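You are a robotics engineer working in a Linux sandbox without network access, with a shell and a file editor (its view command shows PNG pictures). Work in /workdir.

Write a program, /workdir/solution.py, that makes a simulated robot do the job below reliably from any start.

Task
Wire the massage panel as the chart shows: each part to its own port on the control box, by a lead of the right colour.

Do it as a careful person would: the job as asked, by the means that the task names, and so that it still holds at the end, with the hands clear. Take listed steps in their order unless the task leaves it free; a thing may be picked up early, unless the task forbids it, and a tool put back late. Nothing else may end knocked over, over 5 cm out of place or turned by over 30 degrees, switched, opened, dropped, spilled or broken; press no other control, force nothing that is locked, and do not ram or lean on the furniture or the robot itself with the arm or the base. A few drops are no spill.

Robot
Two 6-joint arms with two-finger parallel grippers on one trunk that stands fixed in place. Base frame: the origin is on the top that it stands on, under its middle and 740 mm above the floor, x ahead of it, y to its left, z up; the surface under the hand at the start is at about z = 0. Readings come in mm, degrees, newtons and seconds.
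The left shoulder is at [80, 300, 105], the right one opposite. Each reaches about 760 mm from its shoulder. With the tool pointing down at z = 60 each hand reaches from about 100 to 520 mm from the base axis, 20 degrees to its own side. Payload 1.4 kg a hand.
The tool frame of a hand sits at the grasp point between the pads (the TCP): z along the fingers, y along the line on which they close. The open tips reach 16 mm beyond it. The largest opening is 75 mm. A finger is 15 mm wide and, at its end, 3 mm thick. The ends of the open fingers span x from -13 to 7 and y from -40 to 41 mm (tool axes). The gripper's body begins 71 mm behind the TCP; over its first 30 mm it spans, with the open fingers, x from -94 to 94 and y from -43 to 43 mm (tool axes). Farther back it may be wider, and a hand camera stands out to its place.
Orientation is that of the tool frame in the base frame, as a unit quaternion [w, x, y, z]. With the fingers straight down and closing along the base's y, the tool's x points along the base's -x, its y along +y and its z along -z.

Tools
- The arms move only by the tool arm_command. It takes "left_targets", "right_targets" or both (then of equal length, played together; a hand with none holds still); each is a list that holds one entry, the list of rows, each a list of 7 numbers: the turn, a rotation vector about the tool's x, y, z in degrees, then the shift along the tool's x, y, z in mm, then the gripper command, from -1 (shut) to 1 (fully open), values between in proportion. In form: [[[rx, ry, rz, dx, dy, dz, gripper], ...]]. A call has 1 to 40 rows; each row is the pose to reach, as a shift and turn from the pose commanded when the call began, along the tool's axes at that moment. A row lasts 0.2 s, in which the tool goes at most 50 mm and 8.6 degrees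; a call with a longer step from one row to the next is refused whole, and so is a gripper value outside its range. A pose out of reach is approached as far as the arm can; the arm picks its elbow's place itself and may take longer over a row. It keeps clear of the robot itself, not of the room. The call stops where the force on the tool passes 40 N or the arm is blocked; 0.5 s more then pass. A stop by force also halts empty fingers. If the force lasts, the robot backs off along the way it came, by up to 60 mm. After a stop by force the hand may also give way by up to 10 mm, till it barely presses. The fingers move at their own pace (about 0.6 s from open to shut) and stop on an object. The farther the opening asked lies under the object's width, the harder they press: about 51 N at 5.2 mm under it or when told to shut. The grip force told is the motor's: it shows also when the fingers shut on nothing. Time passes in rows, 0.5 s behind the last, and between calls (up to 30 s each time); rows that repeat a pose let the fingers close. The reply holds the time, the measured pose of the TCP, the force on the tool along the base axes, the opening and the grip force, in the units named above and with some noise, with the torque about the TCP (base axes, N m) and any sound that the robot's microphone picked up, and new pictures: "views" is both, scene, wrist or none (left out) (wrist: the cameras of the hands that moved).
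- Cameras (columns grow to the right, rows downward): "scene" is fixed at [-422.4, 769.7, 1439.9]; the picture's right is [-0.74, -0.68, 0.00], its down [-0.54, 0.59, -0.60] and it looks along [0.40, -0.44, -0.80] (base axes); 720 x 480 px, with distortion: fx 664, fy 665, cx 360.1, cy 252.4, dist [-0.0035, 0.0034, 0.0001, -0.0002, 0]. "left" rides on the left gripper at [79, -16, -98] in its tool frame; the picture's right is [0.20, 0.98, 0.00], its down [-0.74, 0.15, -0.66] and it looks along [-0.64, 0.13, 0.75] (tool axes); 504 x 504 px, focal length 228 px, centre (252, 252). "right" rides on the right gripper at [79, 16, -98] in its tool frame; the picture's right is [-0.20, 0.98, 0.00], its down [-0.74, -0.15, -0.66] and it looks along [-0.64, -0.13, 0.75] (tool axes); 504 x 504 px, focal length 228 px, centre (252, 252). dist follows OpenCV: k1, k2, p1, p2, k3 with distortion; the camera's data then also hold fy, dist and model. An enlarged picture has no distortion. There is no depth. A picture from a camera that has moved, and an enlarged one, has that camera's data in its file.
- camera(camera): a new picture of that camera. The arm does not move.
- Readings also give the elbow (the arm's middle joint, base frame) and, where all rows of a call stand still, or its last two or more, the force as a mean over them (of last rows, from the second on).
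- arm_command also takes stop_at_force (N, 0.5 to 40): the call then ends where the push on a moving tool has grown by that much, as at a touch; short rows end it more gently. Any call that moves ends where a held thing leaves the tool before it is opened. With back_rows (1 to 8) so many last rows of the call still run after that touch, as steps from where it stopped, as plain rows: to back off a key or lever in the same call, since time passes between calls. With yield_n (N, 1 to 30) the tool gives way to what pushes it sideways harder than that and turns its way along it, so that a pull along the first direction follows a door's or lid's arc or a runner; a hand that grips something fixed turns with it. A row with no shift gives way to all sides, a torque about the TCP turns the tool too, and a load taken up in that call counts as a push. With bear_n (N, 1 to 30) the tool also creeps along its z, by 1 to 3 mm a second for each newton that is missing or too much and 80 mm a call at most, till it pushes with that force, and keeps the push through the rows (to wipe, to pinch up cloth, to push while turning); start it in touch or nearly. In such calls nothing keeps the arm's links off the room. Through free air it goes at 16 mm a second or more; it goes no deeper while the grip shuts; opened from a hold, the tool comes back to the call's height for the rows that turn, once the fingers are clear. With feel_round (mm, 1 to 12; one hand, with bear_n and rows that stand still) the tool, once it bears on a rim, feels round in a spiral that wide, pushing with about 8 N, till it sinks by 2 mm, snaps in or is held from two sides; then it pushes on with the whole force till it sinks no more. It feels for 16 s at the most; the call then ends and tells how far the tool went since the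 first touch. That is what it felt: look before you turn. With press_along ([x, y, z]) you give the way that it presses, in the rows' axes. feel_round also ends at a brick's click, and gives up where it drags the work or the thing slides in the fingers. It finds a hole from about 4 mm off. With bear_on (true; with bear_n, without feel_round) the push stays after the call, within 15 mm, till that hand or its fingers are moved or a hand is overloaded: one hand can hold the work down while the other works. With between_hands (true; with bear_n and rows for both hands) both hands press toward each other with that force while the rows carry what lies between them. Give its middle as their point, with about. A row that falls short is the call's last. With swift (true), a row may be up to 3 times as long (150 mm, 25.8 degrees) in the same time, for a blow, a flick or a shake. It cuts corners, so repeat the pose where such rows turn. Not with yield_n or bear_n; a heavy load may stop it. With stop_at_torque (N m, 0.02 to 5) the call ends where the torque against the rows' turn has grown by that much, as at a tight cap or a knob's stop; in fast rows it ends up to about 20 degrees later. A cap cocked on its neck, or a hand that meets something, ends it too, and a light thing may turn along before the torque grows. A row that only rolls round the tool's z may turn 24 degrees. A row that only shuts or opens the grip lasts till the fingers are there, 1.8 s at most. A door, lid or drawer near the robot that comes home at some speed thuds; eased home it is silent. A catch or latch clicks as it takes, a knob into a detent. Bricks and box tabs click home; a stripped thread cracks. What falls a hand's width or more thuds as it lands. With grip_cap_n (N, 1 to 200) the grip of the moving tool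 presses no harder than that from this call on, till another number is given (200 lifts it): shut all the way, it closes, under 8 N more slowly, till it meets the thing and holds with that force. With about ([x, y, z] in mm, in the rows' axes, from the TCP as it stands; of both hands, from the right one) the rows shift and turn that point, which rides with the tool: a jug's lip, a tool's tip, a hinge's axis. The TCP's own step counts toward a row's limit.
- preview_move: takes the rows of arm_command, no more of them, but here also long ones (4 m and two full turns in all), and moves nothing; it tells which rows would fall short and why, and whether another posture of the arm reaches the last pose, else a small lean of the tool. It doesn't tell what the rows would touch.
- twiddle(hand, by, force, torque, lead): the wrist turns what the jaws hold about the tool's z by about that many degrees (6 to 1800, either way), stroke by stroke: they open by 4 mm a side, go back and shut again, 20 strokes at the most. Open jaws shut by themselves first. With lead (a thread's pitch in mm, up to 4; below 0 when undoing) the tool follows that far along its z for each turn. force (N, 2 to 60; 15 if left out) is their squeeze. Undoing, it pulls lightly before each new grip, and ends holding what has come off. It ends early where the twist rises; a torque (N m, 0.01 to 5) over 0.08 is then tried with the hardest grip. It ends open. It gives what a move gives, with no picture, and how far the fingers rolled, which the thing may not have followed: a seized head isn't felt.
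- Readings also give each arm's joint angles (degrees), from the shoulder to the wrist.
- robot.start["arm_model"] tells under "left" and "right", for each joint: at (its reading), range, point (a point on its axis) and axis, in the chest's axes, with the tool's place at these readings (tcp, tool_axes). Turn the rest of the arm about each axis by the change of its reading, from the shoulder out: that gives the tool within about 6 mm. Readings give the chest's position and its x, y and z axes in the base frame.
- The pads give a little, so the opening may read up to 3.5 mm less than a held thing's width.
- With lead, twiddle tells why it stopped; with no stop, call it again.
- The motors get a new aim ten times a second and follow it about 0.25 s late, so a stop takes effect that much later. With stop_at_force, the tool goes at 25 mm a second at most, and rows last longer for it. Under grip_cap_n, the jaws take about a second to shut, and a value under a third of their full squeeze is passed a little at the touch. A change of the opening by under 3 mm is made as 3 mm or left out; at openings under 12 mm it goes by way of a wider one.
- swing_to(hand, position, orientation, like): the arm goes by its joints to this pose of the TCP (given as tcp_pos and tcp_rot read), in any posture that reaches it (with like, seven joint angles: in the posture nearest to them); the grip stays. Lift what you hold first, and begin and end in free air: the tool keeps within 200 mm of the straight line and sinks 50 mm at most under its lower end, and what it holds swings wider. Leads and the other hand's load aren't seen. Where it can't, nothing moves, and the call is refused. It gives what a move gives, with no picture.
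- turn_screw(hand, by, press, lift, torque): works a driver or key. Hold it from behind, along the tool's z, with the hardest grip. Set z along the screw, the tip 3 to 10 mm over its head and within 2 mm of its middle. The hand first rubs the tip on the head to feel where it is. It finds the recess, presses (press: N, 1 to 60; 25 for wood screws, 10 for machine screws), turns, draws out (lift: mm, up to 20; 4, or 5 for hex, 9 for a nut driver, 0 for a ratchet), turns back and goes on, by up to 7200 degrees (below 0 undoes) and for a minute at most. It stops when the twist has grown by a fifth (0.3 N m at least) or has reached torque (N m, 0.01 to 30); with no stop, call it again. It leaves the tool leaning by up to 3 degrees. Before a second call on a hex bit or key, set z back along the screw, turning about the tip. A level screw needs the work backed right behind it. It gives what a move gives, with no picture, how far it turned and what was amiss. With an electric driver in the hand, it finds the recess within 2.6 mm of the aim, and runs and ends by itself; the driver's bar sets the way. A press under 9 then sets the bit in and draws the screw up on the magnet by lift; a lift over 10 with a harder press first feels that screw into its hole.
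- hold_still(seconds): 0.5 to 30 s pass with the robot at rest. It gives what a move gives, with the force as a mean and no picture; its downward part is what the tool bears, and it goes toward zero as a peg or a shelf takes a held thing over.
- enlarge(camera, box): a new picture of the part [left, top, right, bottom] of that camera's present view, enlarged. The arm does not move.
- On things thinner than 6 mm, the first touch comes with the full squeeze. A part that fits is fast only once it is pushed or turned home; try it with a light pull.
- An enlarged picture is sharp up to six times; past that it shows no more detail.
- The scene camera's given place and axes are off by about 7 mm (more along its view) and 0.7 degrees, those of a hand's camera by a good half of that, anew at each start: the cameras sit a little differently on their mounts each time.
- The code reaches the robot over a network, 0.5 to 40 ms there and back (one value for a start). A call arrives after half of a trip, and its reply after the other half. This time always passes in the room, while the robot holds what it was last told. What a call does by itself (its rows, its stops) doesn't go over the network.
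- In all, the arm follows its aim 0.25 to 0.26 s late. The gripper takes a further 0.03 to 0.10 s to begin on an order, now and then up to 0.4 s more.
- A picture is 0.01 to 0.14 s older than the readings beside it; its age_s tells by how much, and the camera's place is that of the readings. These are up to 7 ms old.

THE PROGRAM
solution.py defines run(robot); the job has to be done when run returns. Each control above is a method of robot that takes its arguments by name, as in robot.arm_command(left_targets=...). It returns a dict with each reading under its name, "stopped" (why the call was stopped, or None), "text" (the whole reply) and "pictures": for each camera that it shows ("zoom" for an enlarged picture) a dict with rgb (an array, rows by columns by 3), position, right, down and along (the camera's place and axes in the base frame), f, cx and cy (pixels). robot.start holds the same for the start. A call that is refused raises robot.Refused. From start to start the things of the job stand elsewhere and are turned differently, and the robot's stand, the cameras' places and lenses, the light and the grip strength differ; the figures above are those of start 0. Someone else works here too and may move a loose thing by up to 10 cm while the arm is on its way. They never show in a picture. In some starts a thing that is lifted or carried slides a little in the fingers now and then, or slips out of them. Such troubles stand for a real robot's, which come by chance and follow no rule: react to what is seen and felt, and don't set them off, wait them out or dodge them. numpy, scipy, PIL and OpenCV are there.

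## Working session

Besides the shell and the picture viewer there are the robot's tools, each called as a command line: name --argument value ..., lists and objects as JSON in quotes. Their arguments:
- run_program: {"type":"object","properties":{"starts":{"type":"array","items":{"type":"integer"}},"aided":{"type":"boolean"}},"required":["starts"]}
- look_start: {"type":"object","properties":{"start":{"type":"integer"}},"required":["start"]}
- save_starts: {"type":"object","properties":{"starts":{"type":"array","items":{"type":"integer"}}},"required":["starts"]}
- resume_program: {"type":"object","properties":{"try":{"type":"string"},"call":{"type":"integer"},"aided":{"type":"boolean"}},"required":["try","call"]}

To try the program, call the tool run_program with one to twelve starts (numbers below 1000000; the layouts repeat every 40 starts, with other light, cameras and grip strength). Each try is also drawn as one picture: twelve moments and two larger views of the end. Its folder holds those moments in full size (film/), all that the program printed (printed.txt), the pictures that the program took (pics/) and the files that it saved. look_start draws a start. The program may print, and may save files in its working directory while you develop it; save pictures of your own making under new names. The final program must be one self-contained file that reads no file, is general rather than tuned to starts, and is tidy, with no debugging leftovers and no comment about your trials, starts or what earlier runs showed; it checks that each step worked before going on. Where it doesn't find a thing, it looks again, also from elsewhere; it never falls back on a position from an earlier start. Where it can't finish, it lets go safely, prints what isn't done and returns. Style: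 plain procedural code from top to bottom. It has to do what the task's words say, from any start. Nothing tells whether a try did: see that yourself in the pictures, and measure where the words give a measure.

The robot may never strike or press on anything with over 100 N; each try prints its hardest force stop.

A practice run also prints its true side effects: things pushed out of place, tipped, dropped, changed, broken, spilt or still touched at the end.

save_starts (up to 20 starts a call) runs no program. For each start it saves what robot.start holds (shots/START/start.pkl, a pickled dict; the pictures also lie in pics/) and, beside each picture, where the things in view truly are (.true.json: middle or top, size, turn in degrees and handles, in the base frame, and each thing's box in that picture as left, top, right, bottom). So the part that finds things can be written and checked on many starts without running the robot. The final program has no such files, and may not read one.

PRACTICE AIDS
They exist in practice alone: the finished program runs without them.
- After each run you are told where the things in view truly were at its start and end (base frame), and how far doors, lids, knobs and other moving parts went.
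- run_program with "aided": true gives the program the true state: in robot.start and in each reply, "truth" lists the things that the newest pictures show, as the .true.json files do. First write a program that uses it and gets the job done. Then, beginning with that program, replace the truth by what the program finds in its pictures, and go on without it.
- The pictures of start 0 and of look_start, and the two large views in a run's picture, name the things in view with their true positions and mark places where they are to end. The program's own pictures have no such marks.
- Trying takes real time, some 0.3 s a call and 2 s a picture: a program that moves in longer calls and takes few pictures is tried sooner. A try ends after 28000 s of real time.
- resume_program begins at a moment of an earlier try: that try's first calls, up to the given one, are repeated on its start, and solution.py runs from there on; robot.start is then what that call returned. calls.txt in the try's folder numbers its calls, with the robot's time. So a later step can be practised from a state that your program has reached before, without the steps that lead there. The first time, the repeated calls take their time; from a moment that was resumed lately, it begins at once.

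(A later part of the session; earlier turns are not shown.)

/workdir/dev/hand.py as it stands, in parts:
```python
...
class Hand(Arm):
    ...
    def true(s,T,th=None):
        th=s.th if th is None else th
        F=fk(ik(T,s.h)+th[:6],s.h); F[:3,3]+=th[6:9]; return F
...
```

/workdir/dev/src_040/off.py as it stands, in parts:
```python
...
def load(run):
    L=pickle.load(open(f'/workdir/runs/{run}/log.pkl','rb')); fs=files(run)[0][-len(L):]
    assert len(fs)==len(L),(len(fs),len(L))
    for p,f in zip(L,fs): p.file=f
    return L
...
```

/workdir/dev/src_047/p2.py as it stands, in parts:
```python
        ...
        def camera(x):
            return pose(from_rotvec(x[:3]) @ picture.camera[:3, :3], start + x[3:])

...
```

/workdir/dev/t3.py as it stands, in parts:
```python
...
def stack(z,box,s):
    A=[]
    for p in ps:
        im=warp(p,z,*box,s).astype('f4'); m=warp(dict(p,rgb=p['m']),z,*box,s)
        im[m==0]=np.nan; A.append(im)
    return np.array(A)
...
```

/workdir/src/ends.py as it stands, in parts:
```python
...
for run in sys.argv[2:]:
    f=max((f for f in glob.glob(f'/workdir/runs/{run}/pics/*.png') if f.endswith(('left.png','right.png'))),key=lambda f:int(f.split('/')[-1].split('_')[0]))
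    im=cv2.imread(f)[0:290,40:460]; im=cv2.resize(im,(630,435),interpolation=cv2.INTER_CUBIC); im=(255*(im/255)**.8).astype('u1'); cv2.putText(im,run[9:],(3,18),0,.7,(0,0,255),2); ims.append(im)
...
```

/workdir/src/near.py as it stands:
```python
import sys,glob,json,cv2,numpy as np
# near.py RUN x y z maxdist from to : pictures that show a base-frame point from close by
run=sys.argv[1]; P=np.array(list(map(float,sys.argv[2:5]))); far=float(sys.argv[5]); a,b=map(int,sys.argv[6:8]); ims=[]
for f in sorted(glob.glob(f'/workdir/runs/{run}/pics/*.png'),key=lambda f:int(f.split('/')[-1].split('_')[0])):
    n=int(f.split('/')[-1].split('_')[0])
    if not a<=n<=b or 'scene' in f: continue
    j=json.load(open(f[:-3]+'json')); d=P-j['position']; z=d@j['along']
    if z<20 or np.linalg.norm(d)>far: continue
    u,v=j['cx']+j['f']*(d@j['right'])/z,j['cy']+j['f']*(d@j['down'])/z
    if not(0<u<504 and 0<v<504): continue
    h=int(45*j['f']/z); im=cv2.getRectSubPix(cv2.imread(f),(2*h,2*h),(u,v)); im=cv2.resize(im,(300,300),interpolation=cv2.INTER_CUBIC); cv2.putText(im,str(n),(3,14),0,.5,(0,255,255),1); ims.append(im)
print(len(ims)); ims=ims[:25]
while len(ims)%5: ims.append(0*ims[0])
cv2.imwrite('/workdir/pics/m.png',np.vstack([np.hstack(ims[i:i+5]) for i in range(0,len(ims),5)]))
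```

View /workdir/pics/m.png

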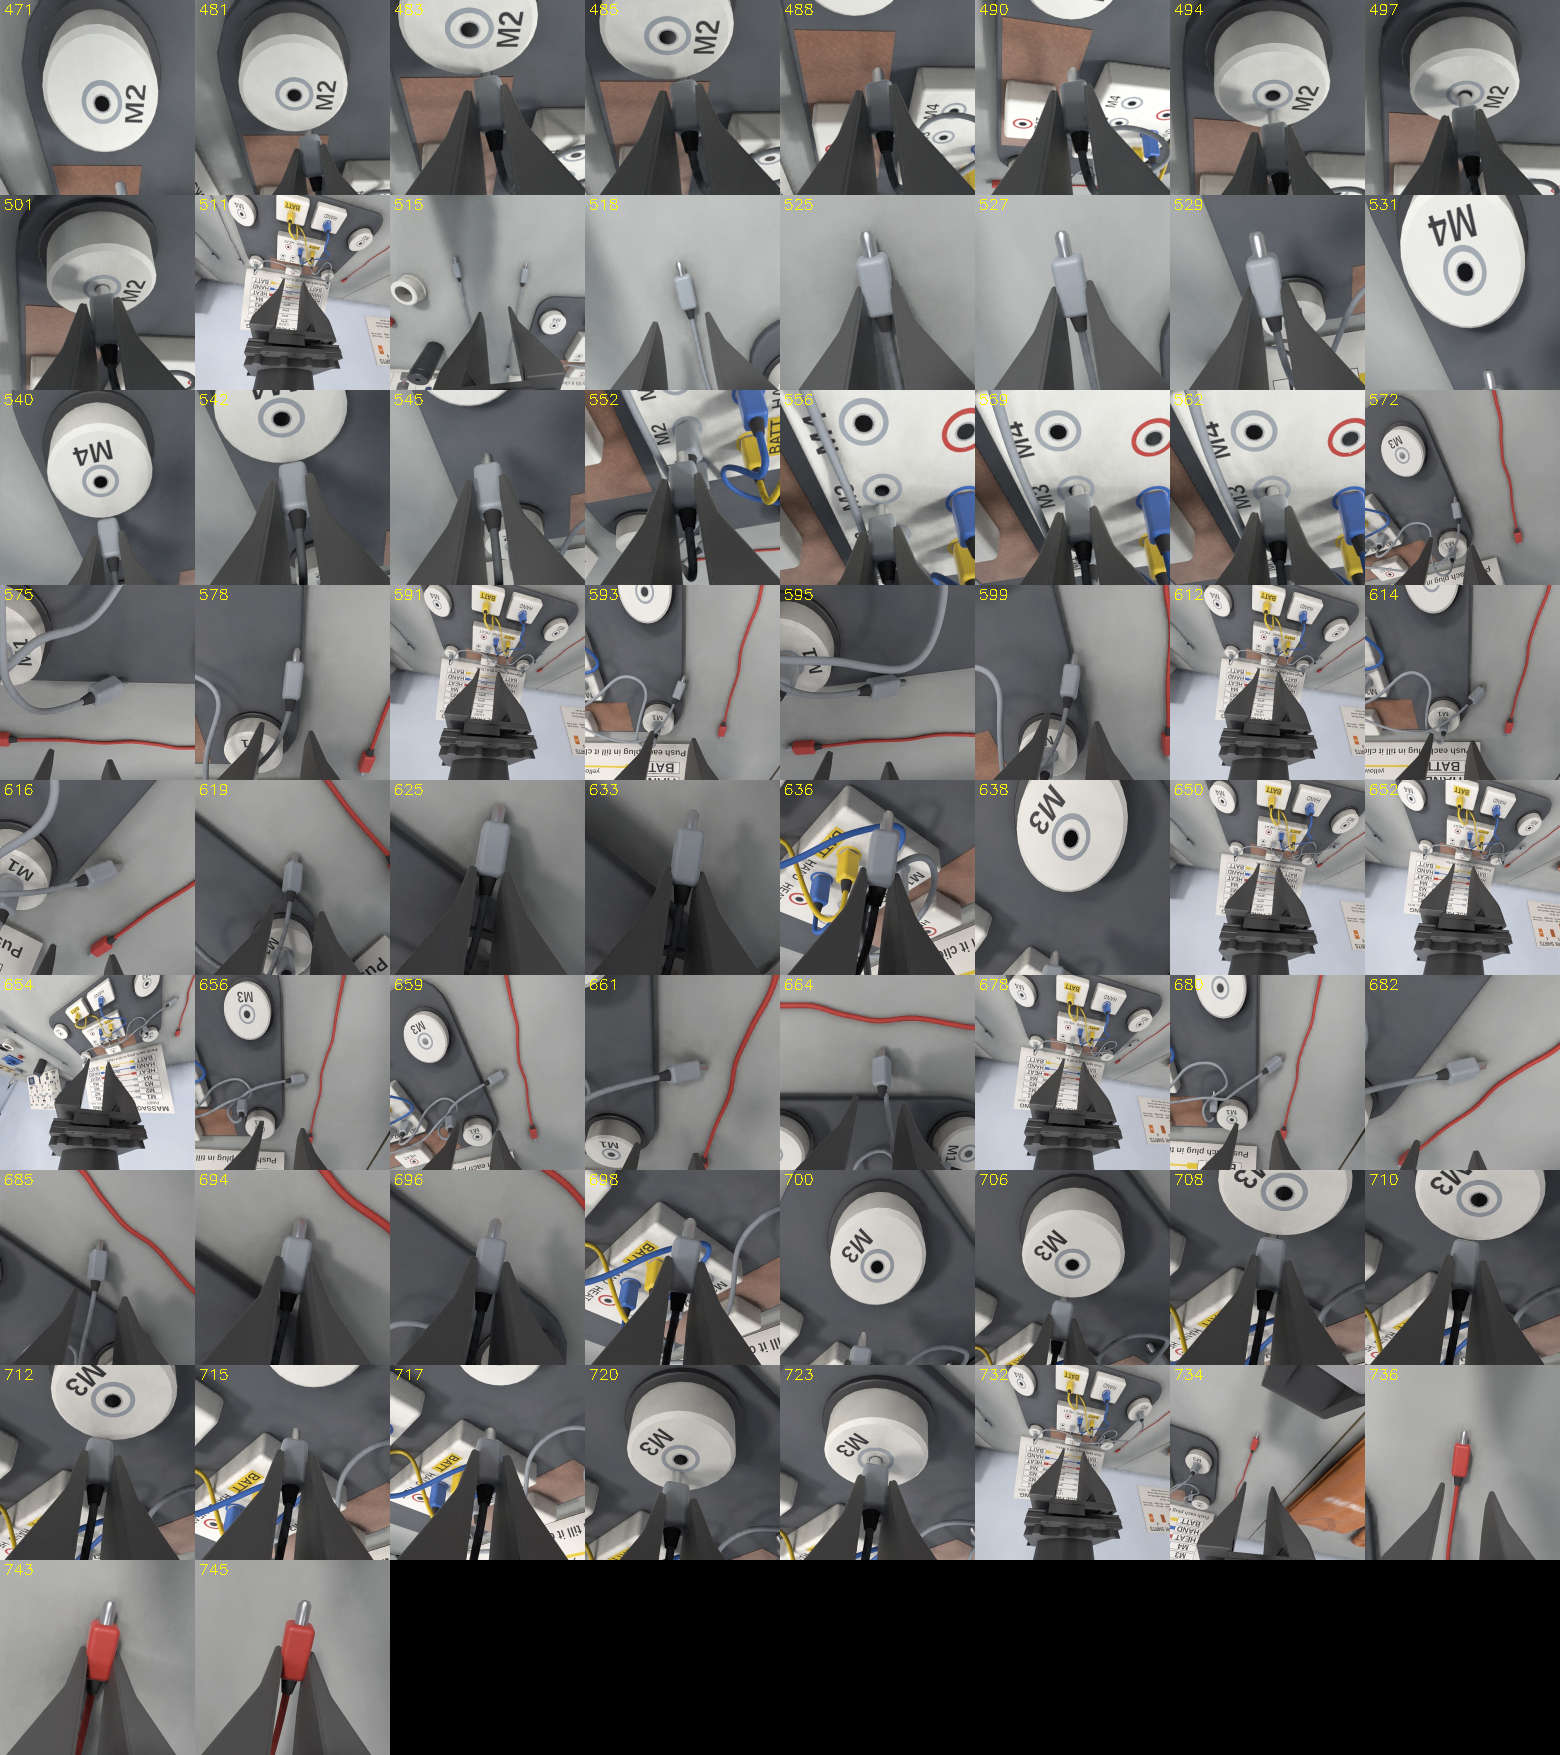

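```bash
cd /workdir/src && python3 near.py 049_start223 391 370 40 190 0 2000
```

```text
16
```

View /workdir/pics/m.png

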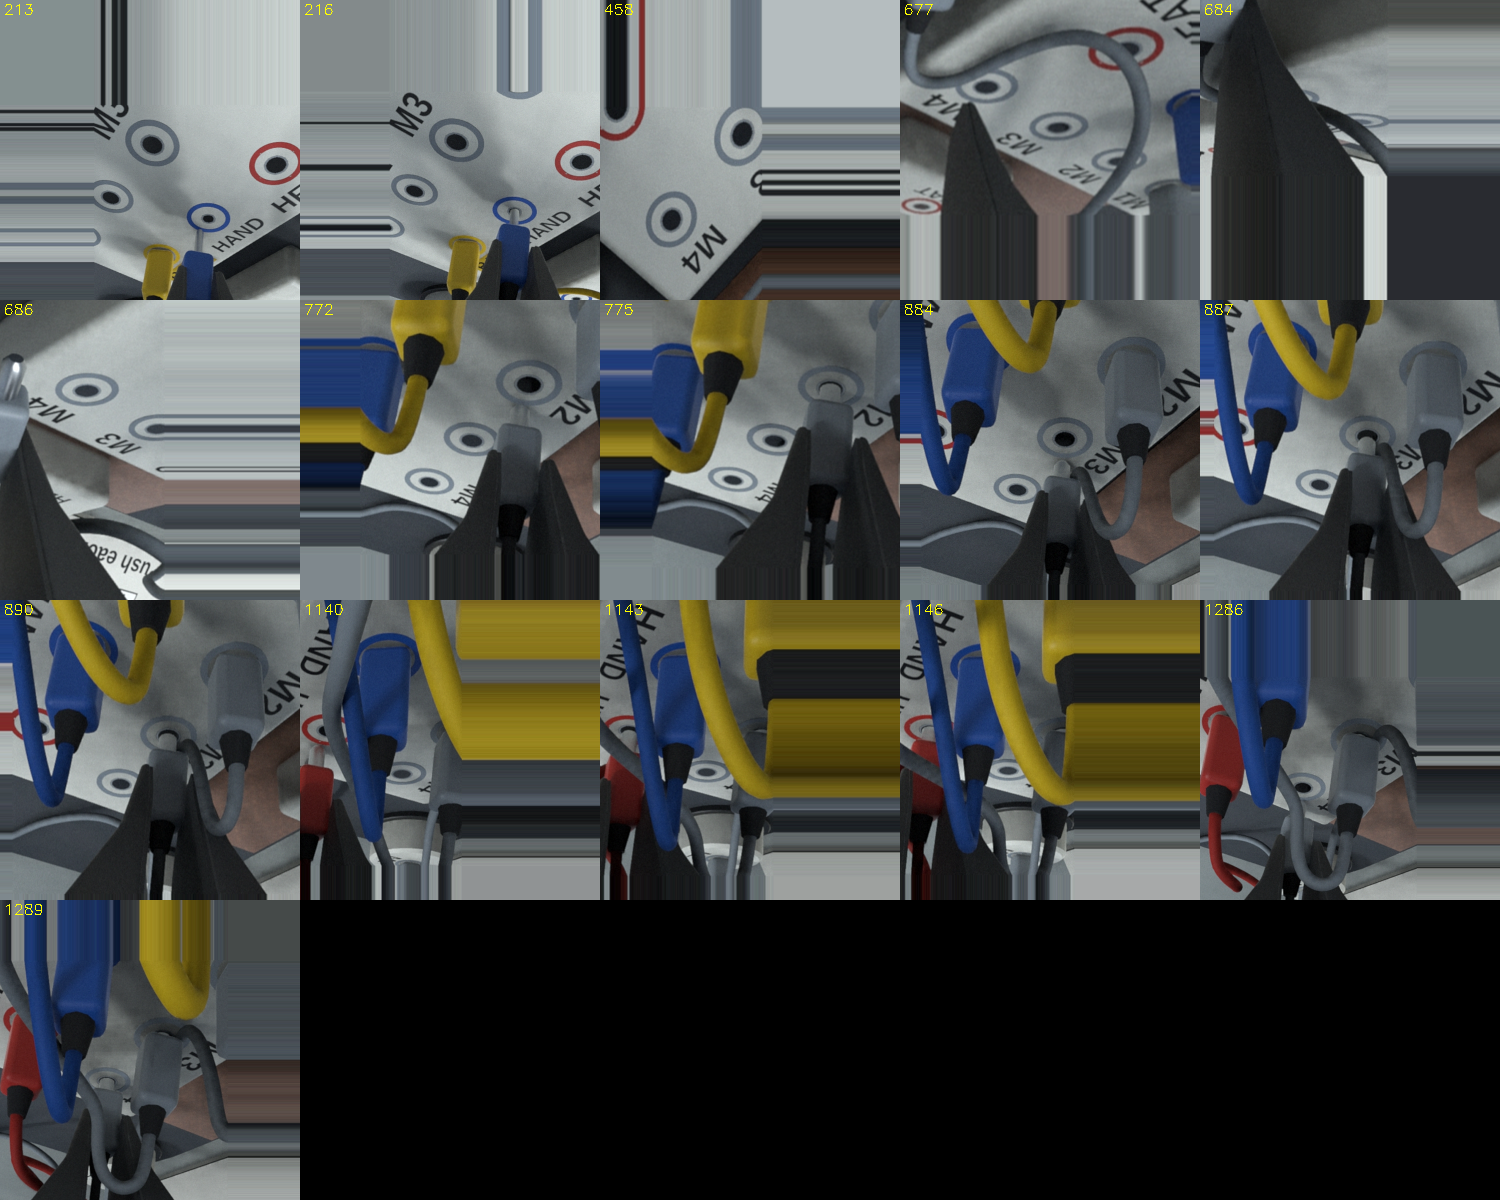

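```bash
cd /workdir/src && cat > m3lay.py <<'E'
import sys,glob,json,cv2,numpy as np
# m3lay.py x y RUN... : top views from the first wide look at a spot (panel frame)
sx,sy=map(float,sys.argv[1:3]); ims=[]
for run in sys.argv[3:]:
    st=int(run.split('start')[1])%40
    fs=sorted(glob.glob(f'/workdir/runs/{run}/pics/*.png'),key=lambda f:int(f.split('/')[-1].split('_')[0]))
    C={15:(416,68),19:(381,386),23:(381,386),3:None}.get(st) or (381,33)
    best=None
    for f in fs:
        j=json.load(open(f[:-3]+'json'))
        if 'zoom' not in f or abs(j['f']/228-2.1)>.12: continue
        p=np.array(j['position']); r=np.array(j['along'])+np.array(j['right'])*(252-j['cx'])/j['f']+np.array(j['down'])*(252-j['cy'])/j['f']
        t=p+r*(15-p[2])/r[2]
        d=np.hypot(t[0]-C[0]-sx,t[1]-C[1]-sy)
        if d<30: best=f; break
    if not best: print(run,'none'); continue
    x,y=np.mgrid[130:-130:-.8,sy+110*np.sign(sy):sy-190*np.sign(sy):-.8*np.sign(sy)]
    if sy<0: y=y[:,::-1]
    d=np.stack([x+C[0],y+C[1],0*x+20],-1)-p; z=d@j['along']
    px=np.stack([j['cx']+j['f']*(d@j['right'])/z,j['cy']+j['f']*(d@j['down'])/z],-1).astype('f4')
    im=cv2.remap(cv2.imread(best),px,None,cv2.INTER_CUBIC); im=(255*(im/255)**.75).astype('u1')
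    cv2.putText(im,run[9:]+' '+best.split('/')[-1][:4],(3,16),0,.55,(0,0,255),2); ims.append(im)
while len(ims)%5: ims.append(0*ims[0])
cv2.imwrite('/workdir/pics/m.png',np.vstack([np.hstack(ims[i:i+5]) for i in range(0,len(ims),5)]))
E
python3 m3lay.py -10 199 $(cd ../runs; ls -d 047* 049*)
```

```text
047_start202 none
047_start203 none
047_start206 none
047_start207 none
047_start209 none
049_start219 none
049_start223 none
```

View /workdir/pics/m.png

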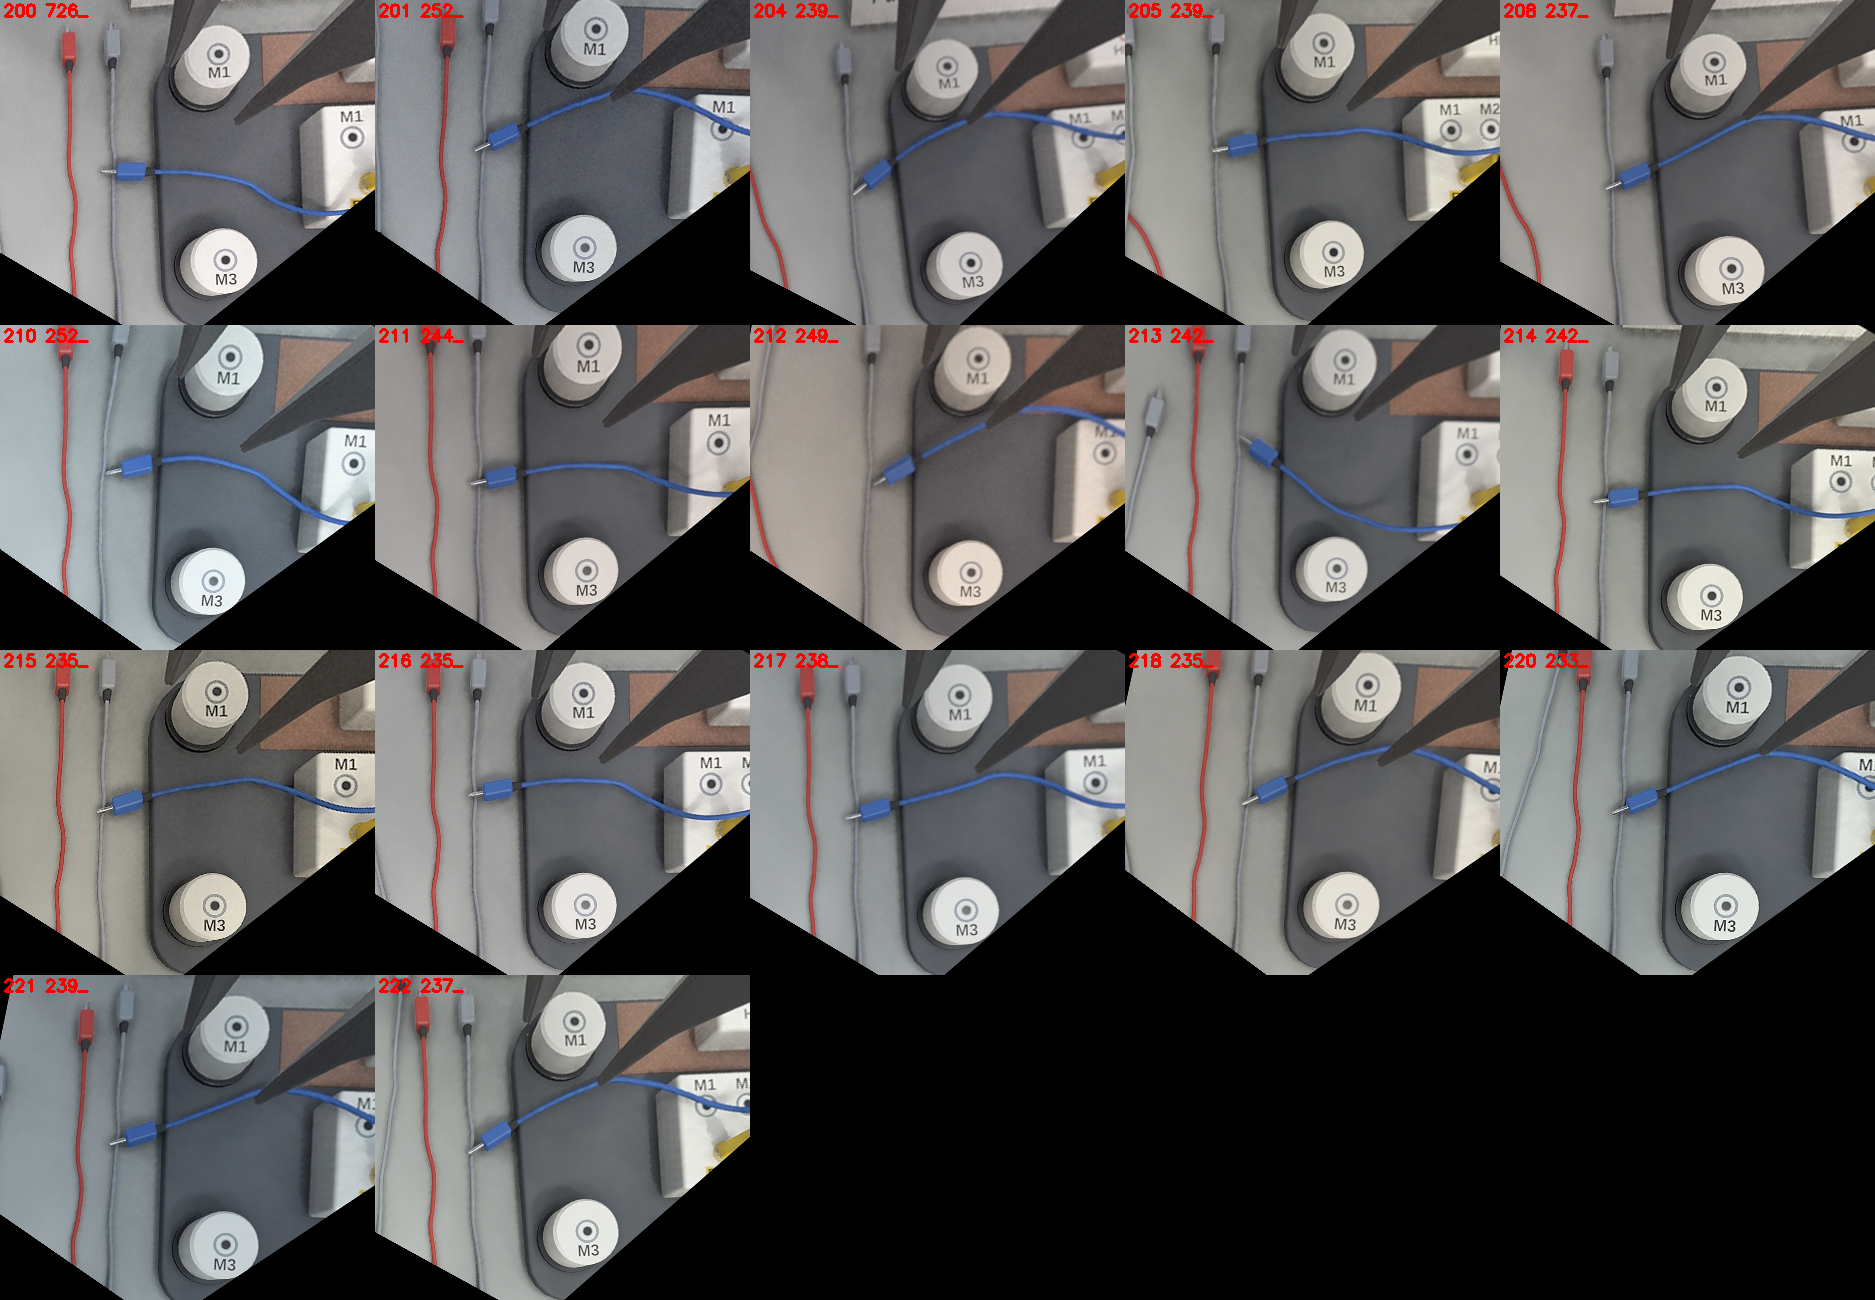

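```bash
cd /workdir/src && sed -i 's/        if d<30: best=f; break/        n=int(f.split("\/")[-1].split("_")[0])\n        if d<30:\n            hits=hits+[n] if "hits" in dir() else [n]\n            if n>hits[0]+200: best=f; break/; s/    best=None/    best=None; hits=[]/' m3lay.py && python3 m3lay.py -10 199 $(cd ../runs; ls -d 047* 049* 046* 045* 2>/dev/null)
```

```text
045_start76 none
046_start34 none
047_start202 none
047_start203 none
047_start206 none
047_start207 none
047_start209 none
049_start219 none
049_start223 none
```

View /workdir/pics/m.png

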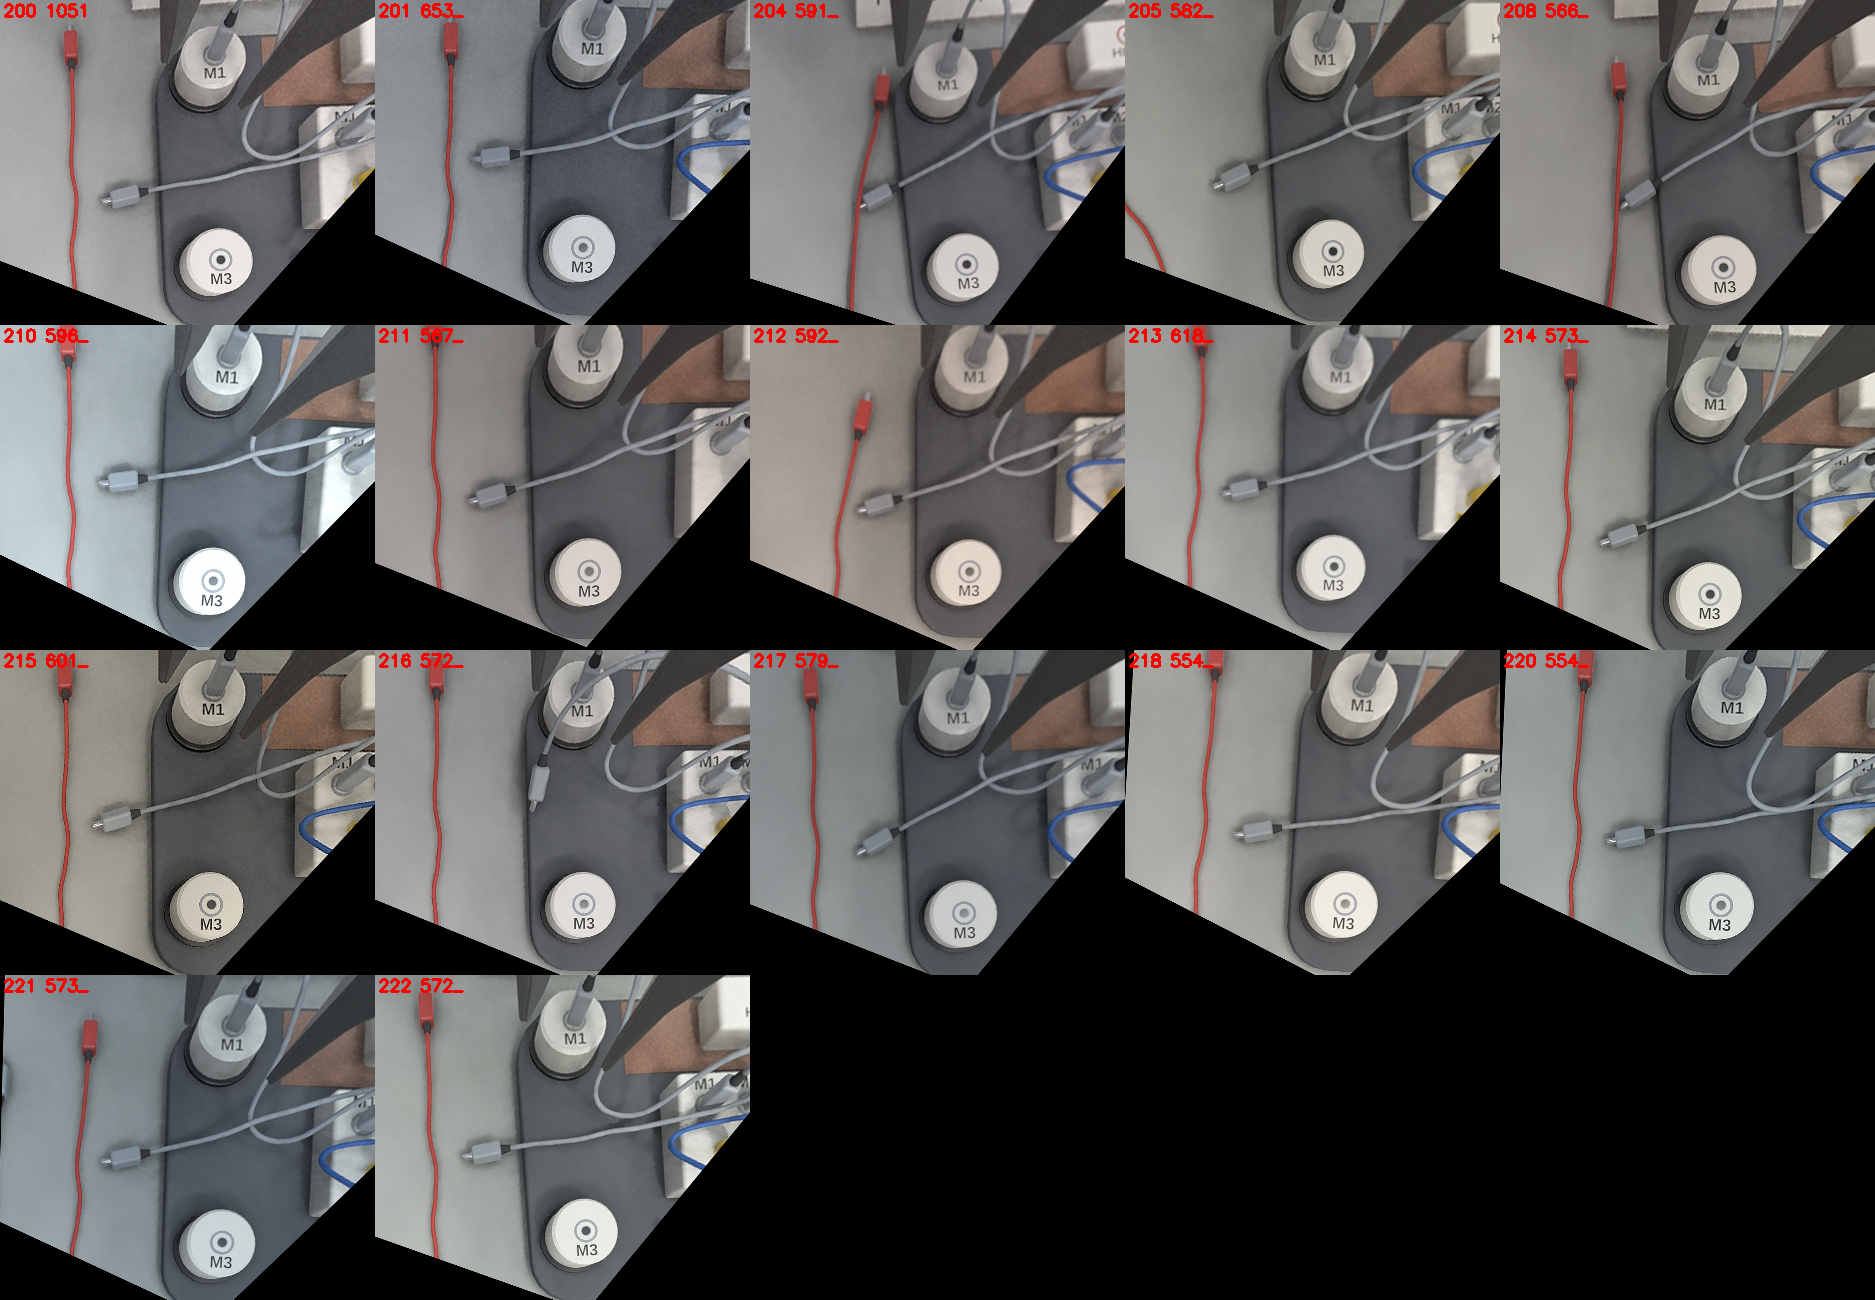

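```bash
cd /workdir/src && cat > map.py <<'E'
import sys,glob
run=sys.argv[1]; a,b=map(int,sys.argv[2:4])
ns=sorted({int(f.split('/')[-1].split('_')[0]) for f in glob.glob(f'/workdir/runs/{run}/pics/*.png')})[1:]
k=0
for l in open(f'/workdir/runs/{run}/calls.txt'):
    w=l.split(); n=None
    if w[3] in('camera','enlarge'): n=ns[k]; k+=1
    if a<=(n or ns[k-1])<=b: print(w[0],w[1],w[3],n or '')
E
python3 map.py 049_start216 542 560; echo; python3 map.py 049_start217 548 566; echo;  python3 map.py 049_start223 870 892
```

```text
493 680.9 enlarge 542
494 682.2 arm_command 
495 683.9 arm_command 
496 683.9 enlarge 545
497 688.6 arm_command 
498 693.2 arm_command 
499 696.6 arm_command 
500 701.2 arm_command 
501 702.9 arm_command 
502 702.9 enlarge 552
503 704.2 arm_command 
504 704.9 arm_command 
505 707.8 arm_command 
506 707.8 enlarge 556
507 709.2 arm_command 
508 711.7 arm_command 
509 711.7 enlarge 559
510 712.9 arm_command 
511 715.4 arm_command 

503 695.3 enlarge 552
504 696.5 arm_command 
505 696.5 enlarge 554
506 697.7 arm_command 
507 699.4 arm_command 
508 699.4 enlarge 557
509 704.2 arm_command 
510 708.7 arm_command 
511 711.8 arm_command 
512 716.3 arm_command 
513 718.0 arm_command 
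514 718.0 enlarge 564
515 719.3 arm_command 
516 722.2 arm_command 

814 1077.3 enlarge 871
815 1078.5 arm_command 
816 1080.3 arm_command 
817 1080.3 enlarge 874
818 1085.1 arm_command 
819 1089.7 arm_command 
820 1091.6 arm_command 
821 1096.1 arm_command 
822 1097.4 arm_command 
823 1097.4 enlarge 881
824 1098.7 arm_command 
825 1101.6 arm_command 
826 1101.6 enlarge 884
827 1102.8 arm_command 
828 1105.3 arm_command 
829 1105.3 enlarge 887
830 1106.5 arm_command 
831 1108.8 arm_command 
832 1108.8 enlarge 890
833 1110.9 arm_command 
834 1112.1 arm_command 
835 1113.6 arm_command 
836 1114.9 arm_command 
837 1117.0 arm_command 
838 1118.0 arm_command 
839 1122.5 arm_command 
840 1124.6 arm_command 
```

```bash
cd /workdir && cat > solution.py <<'E'
def run(robot):
    s = robot.start
    print({k: s[k] for k in ("t", "right_tcp_pos", "right_tcp_rot", "right_joint angles")})
    robot.enlarge(camera="scene", box=[260, 60, 560, 360])
    robot.camera(camera="left")
    robot.camera(camera="right")
E
```

```text
(no output)
```

resume_program --try "049_start216" --call 499

```text
start 216: the program ran to its end; ended at 697 s after 3 calls; force stops 0; side effects: lead motor b a is still touched; picture: runs/050_start216/film.png
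truly, at the start (base frame, mm): grey lead middle [356.0, 253.0, 3.0]; grey plug middle [212.0, 253.0, 6.0], turned -90.0 degrees; grey plug middle [500.0, 253.0, 6.0], turned -90.0 degrees; grey lead middle [356.0, -187.0, 3.0]; grey plug middle [212.0, -187.0, 6.0], turned -90.0 degrees; grey plug middle [500.0, -187.0, 6.0], turned -90.0 degrees; grey lead middle [317.0, 336.0, 3.0]; grey plug middle [178.0, 299.0, 6.0], turned -75.0 degrees; grey plug middle [456.0, 373.0, 6.0], turned -75.0 degrees; grey lead middle [352.0, -297.0, 3.0]; grey plug middle [209.0, -310.0, 6.0], turned -85.0 degrees; grey plug middle [495.0, -284.0, 6.0], turned -85.0 degrees; red lead middle [356.0, 291.0, 3.0]; red plug middle [212.0, 291.0, 6.0], turned -90.0 degrees; red plug middle [500.0, 291.0, 6.0], turned -90.0 degrees; blue lead middle [322.0, -273.0, 4.0]
truly, at the end (base frame, mm): grey lead middle [414.0, 139.0, 64.0]; grey plug middle [461.0, 178.0, 47.0], turned -15.0 degrees; grey lead middle [369.0, 233.0, 240.0]; grey plug middle [369.0, 206.0, 298.0], turned -10.0 degrees; grey plug middle [380.0, 273.0, 106.0], turned -20.0 degrees; grey lead middle [415.0, -37.0, 72.0]; grey plug middle [392.0, 49.0, 48.0], turned -160.0 degrees; grey plug middle [461.0, -112.0, 48.0], turned -68.0 degrees; grey lead middle [352.0, -296.0, 3.0]; grey plug middle [209.0, -310.0, 6.0], turned -85.0 degrees; grey plug middle [495.0, -284.0, 6.0], turned -88.0 degrees; red lead middle [356.0, 292.0, 3.0]; red plug middle [212.0, 291.0, 6.0], turned -88.0 degrees; red plug middle [500.0, 291.0, 6.0], turned -90.0 degrees; yellow lead middle [315.0, 26.0, 57.0]; folded orange t-shirt middle [266.0, 603.0, 29.0], turned -89.0 degrees
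{'t': 696.6, 'right_tcp_pos': [368.0, 182.7, 307.4], 'right_tcp_rot': [-0.481, 0.629, -0.583, -0.18], 'right_joint angles': [57.0, 32.1, 0.0, 41.4, 45.0, 80.6, -31.7]}
```

```bash
cd /workdir; ls -t runs | head -2; ls runs/$(ls -t runs | head -1)/pics
```

```text
050_start216
049_start216
551_zoom.json
551_zoom.png
552_left.json
552_left.png
553_right.json
553_right.png
```

```bash
cd /workdir && cp dev/final_047.py solution.py && python3 -c "
import cv2,numpy as np
ims=[cv2.resize(cv2.imread(f'runs/050_start216/pics/{n}.png'),(620,620),interpolation=cv2.INTER_CUBIC) for n in ('551_zoom','552_left','553_right')]
cv2.imwrite('pics/m.png',np.hstack(ims))"
```

```text
(no output)
```

View /workdir/pics/m.png

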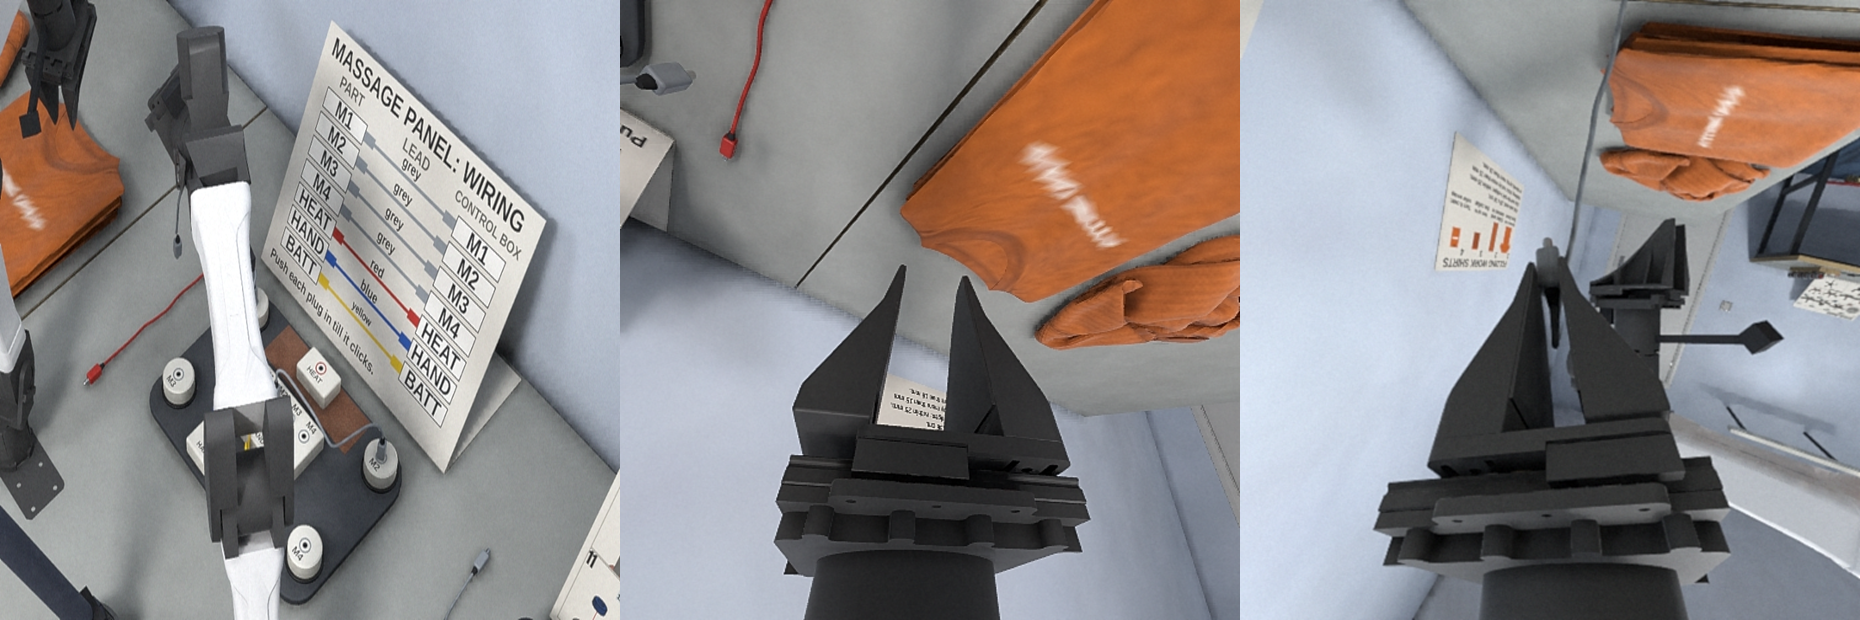

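```bash
cd /workdir/src && sed 's/if n>hits\[0\]+200: best=f; break/best=f; break/' m3lay.py > m1lay.py && python3 m1lay.py -10 263 $(cd ../runs; ls -d 047* 049*) && cp ../pics/m.png ../pics/m1.png
cat > ports.py <<'E'
import sys,glob,json,cv2,numpy as np
# ports.py x y RUN... : last close picture of the first insertion at a socket (panel frame)
sx,sy=map(float,sys.argv[1:3]); ims=[]
CS={}
for run in sys.argv[3:]:
    st=int(run.split('start')[1])%40
    fs=sorted(glob.glob(f'/workdir/runs/{run}/pics/*.png'),key=lambda f:int(f.split('/')[-1].split('_')[0]))
    C=json.load(open('centres.json'))[str(st)]
    hits=[]
    for f in fs:
        j=json.load(open(f[:-3]+'json'))
        if 'zoom' not in f or abs(j['f']/228-3.6)>.12: continue
        p=np.array(j['position']); r=np.array(j['along'])+np.array(j['right'])*(252-j['cx'])/j['f']+np.array(j['down'])*(252-j['cy'])/j['f']
        t=p+r*(36-p[2])/r[2]
        if np.hypot(t[0]-C[0]-sx,t[1]-C[1]-sy)<15 and np.linalg.norm(t-p)<165: hits.append(f)
    if not hits: print(run,'none'); continue
    im=cv2.resize(cv2.imread(hits[-1])[70:490,42:462],(300,300),interpolation=cv2.INTER_AREA); im=(255*(im/255)**.7).astype('u1')
    cv2.putText(im,run[9:]+' '+hits[-1].split('/')[-1][:4],(3,16),0,.55,(0,0,255),2); ims.append(im)
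while len(ims)%6: ims.append(0*ims[0])
cv2.imwrite('/workdir/pics/m.png',np.vstack([np.hstack(ims[i:i+6]) for i in range(0,len(ims),6)]))
E
ls ../shots | head -50 | tr '\n' ' '; python3 - <<'E'
import json,glob
t=json.load(open(glob.glob('/workdir/shots/0/pics/*scene.true.json')[0]))
print([ (x['name'],x.get('centre')) for x in (t if isinstance(t,list) else t['things'])][:30])
E
cat lay.py | head -30
```

```text
047_start202 none
047_start203 none
047_start206 none
047_start207 none
047_start209 none
049_start219 none
049_start223 none
0 1 10 11 12 13 14 15 16 17 18 19 2 20 21 22 23 24 25 26 27 28 29 3 4 5 6 7 8 9 [('grey lead', [356.0, 253.0, 3.0]), ('grey plug', [500.0, 253.0, 6.0]), ('grey lead', [356.0, -187.0, 3.0]), ('grey plug', [212.0, -187.0, 6.0]), ('grey plug', [500.0, -187.0, 6.0]), ('grey lead', [319.0, 356.0, 3.0]), ('grey plug', [177.0, 330.0, 6.0]), ('grey plug', [460.0, 381.0, 6.0]), ('grey lead', [302.0, -302.0, 3.0]), ('grey plug', [159.0, -296.0, 6.0]), ('grey plug', [446.0, -308.0, 6.0]), ('red lead', [356.0, 291.0, 3.0]), ('red plug', [212.0, 291.0, 6.0]), ('red plug', [500.0, 291.0, 6.0]), ('blue lead', [382.0, -230.0, 3.0]), ('blue plug', [236.0, -226.0, 6.0])]
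exec(open('/workdir/src/off.py').read())
import json,re
def layout(s):
    T={}
    for f in glob.glob(f'/workdir/shots/{s}/pics/*.true.json'):
        d=json.load(open(f)); d=d if isinstance(d,list) else d.get('things',d)
        for t in d:
            c=t.get('centre') or t.get('middle')
            if 'plug' in t['name'] or 'lead' in t['name']: T[(t['name'].split()[0],t['name'].split()[1],c[0],c[1])]=t
    L=[k for k in T if k[1]=='lead']; g=[k for k in L if k[0]=='grey' and k[2] in(356,391)]
    ref=[k for k in g if any(abs(abs(k[3]-j[3])-440)<2 for j in g)] or g
    cy={253:33,288:68,218:-3,606:386}[[int(k[3]) for k in g if int(k[3]) in(253,288,218,606)][0]]; cx=416 if cy in(68,-3) else 381
    P=[k for k in T if k[1]=='plug']; out=[]
    for l in L:
        ps=[p for p in P if p[0]==l[0] and abs(span(p[2:],l[2:])-144)<4]
        best=None
        for p in ps:
            q=2*np.array(l[2:])-p[2:]
            e=min([span(q,r[2:]) for r in P if r[0]==l[0]]+[6])
            if best is None or e<best[0]: best=(e,np.array(p[2:],float),q)
        if best: out.append((l[0],[SimpleNamespace(centre=np.r_[a-[cx,cy],6],azimuth=azimuth_of(a-b)%360,pitch=0) for a,b in(best[1:],best[:0:-1])]))
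    return (cx,cy),out
def fakejob(c):
    arms=[SimpleNamespace(name=n,side=s,error=np.r_[np.zeros(6),-c[0],-c[1],np.zeros(7)]) for n,s in(('left',1),('right',-1))]
    return SimpleNamespace(arms=[a for a in arms if span(base_of(a),(0,0))<600],seated={},room=np.eye(4))
if __name__=='__main__':
    import time
    for c in ((381,33),(416,68),(416,-3),(381,386)):
        job=fakejob(c); print('PANEL',c)
        for name,(col,port,sock) in WIRING.items():
```

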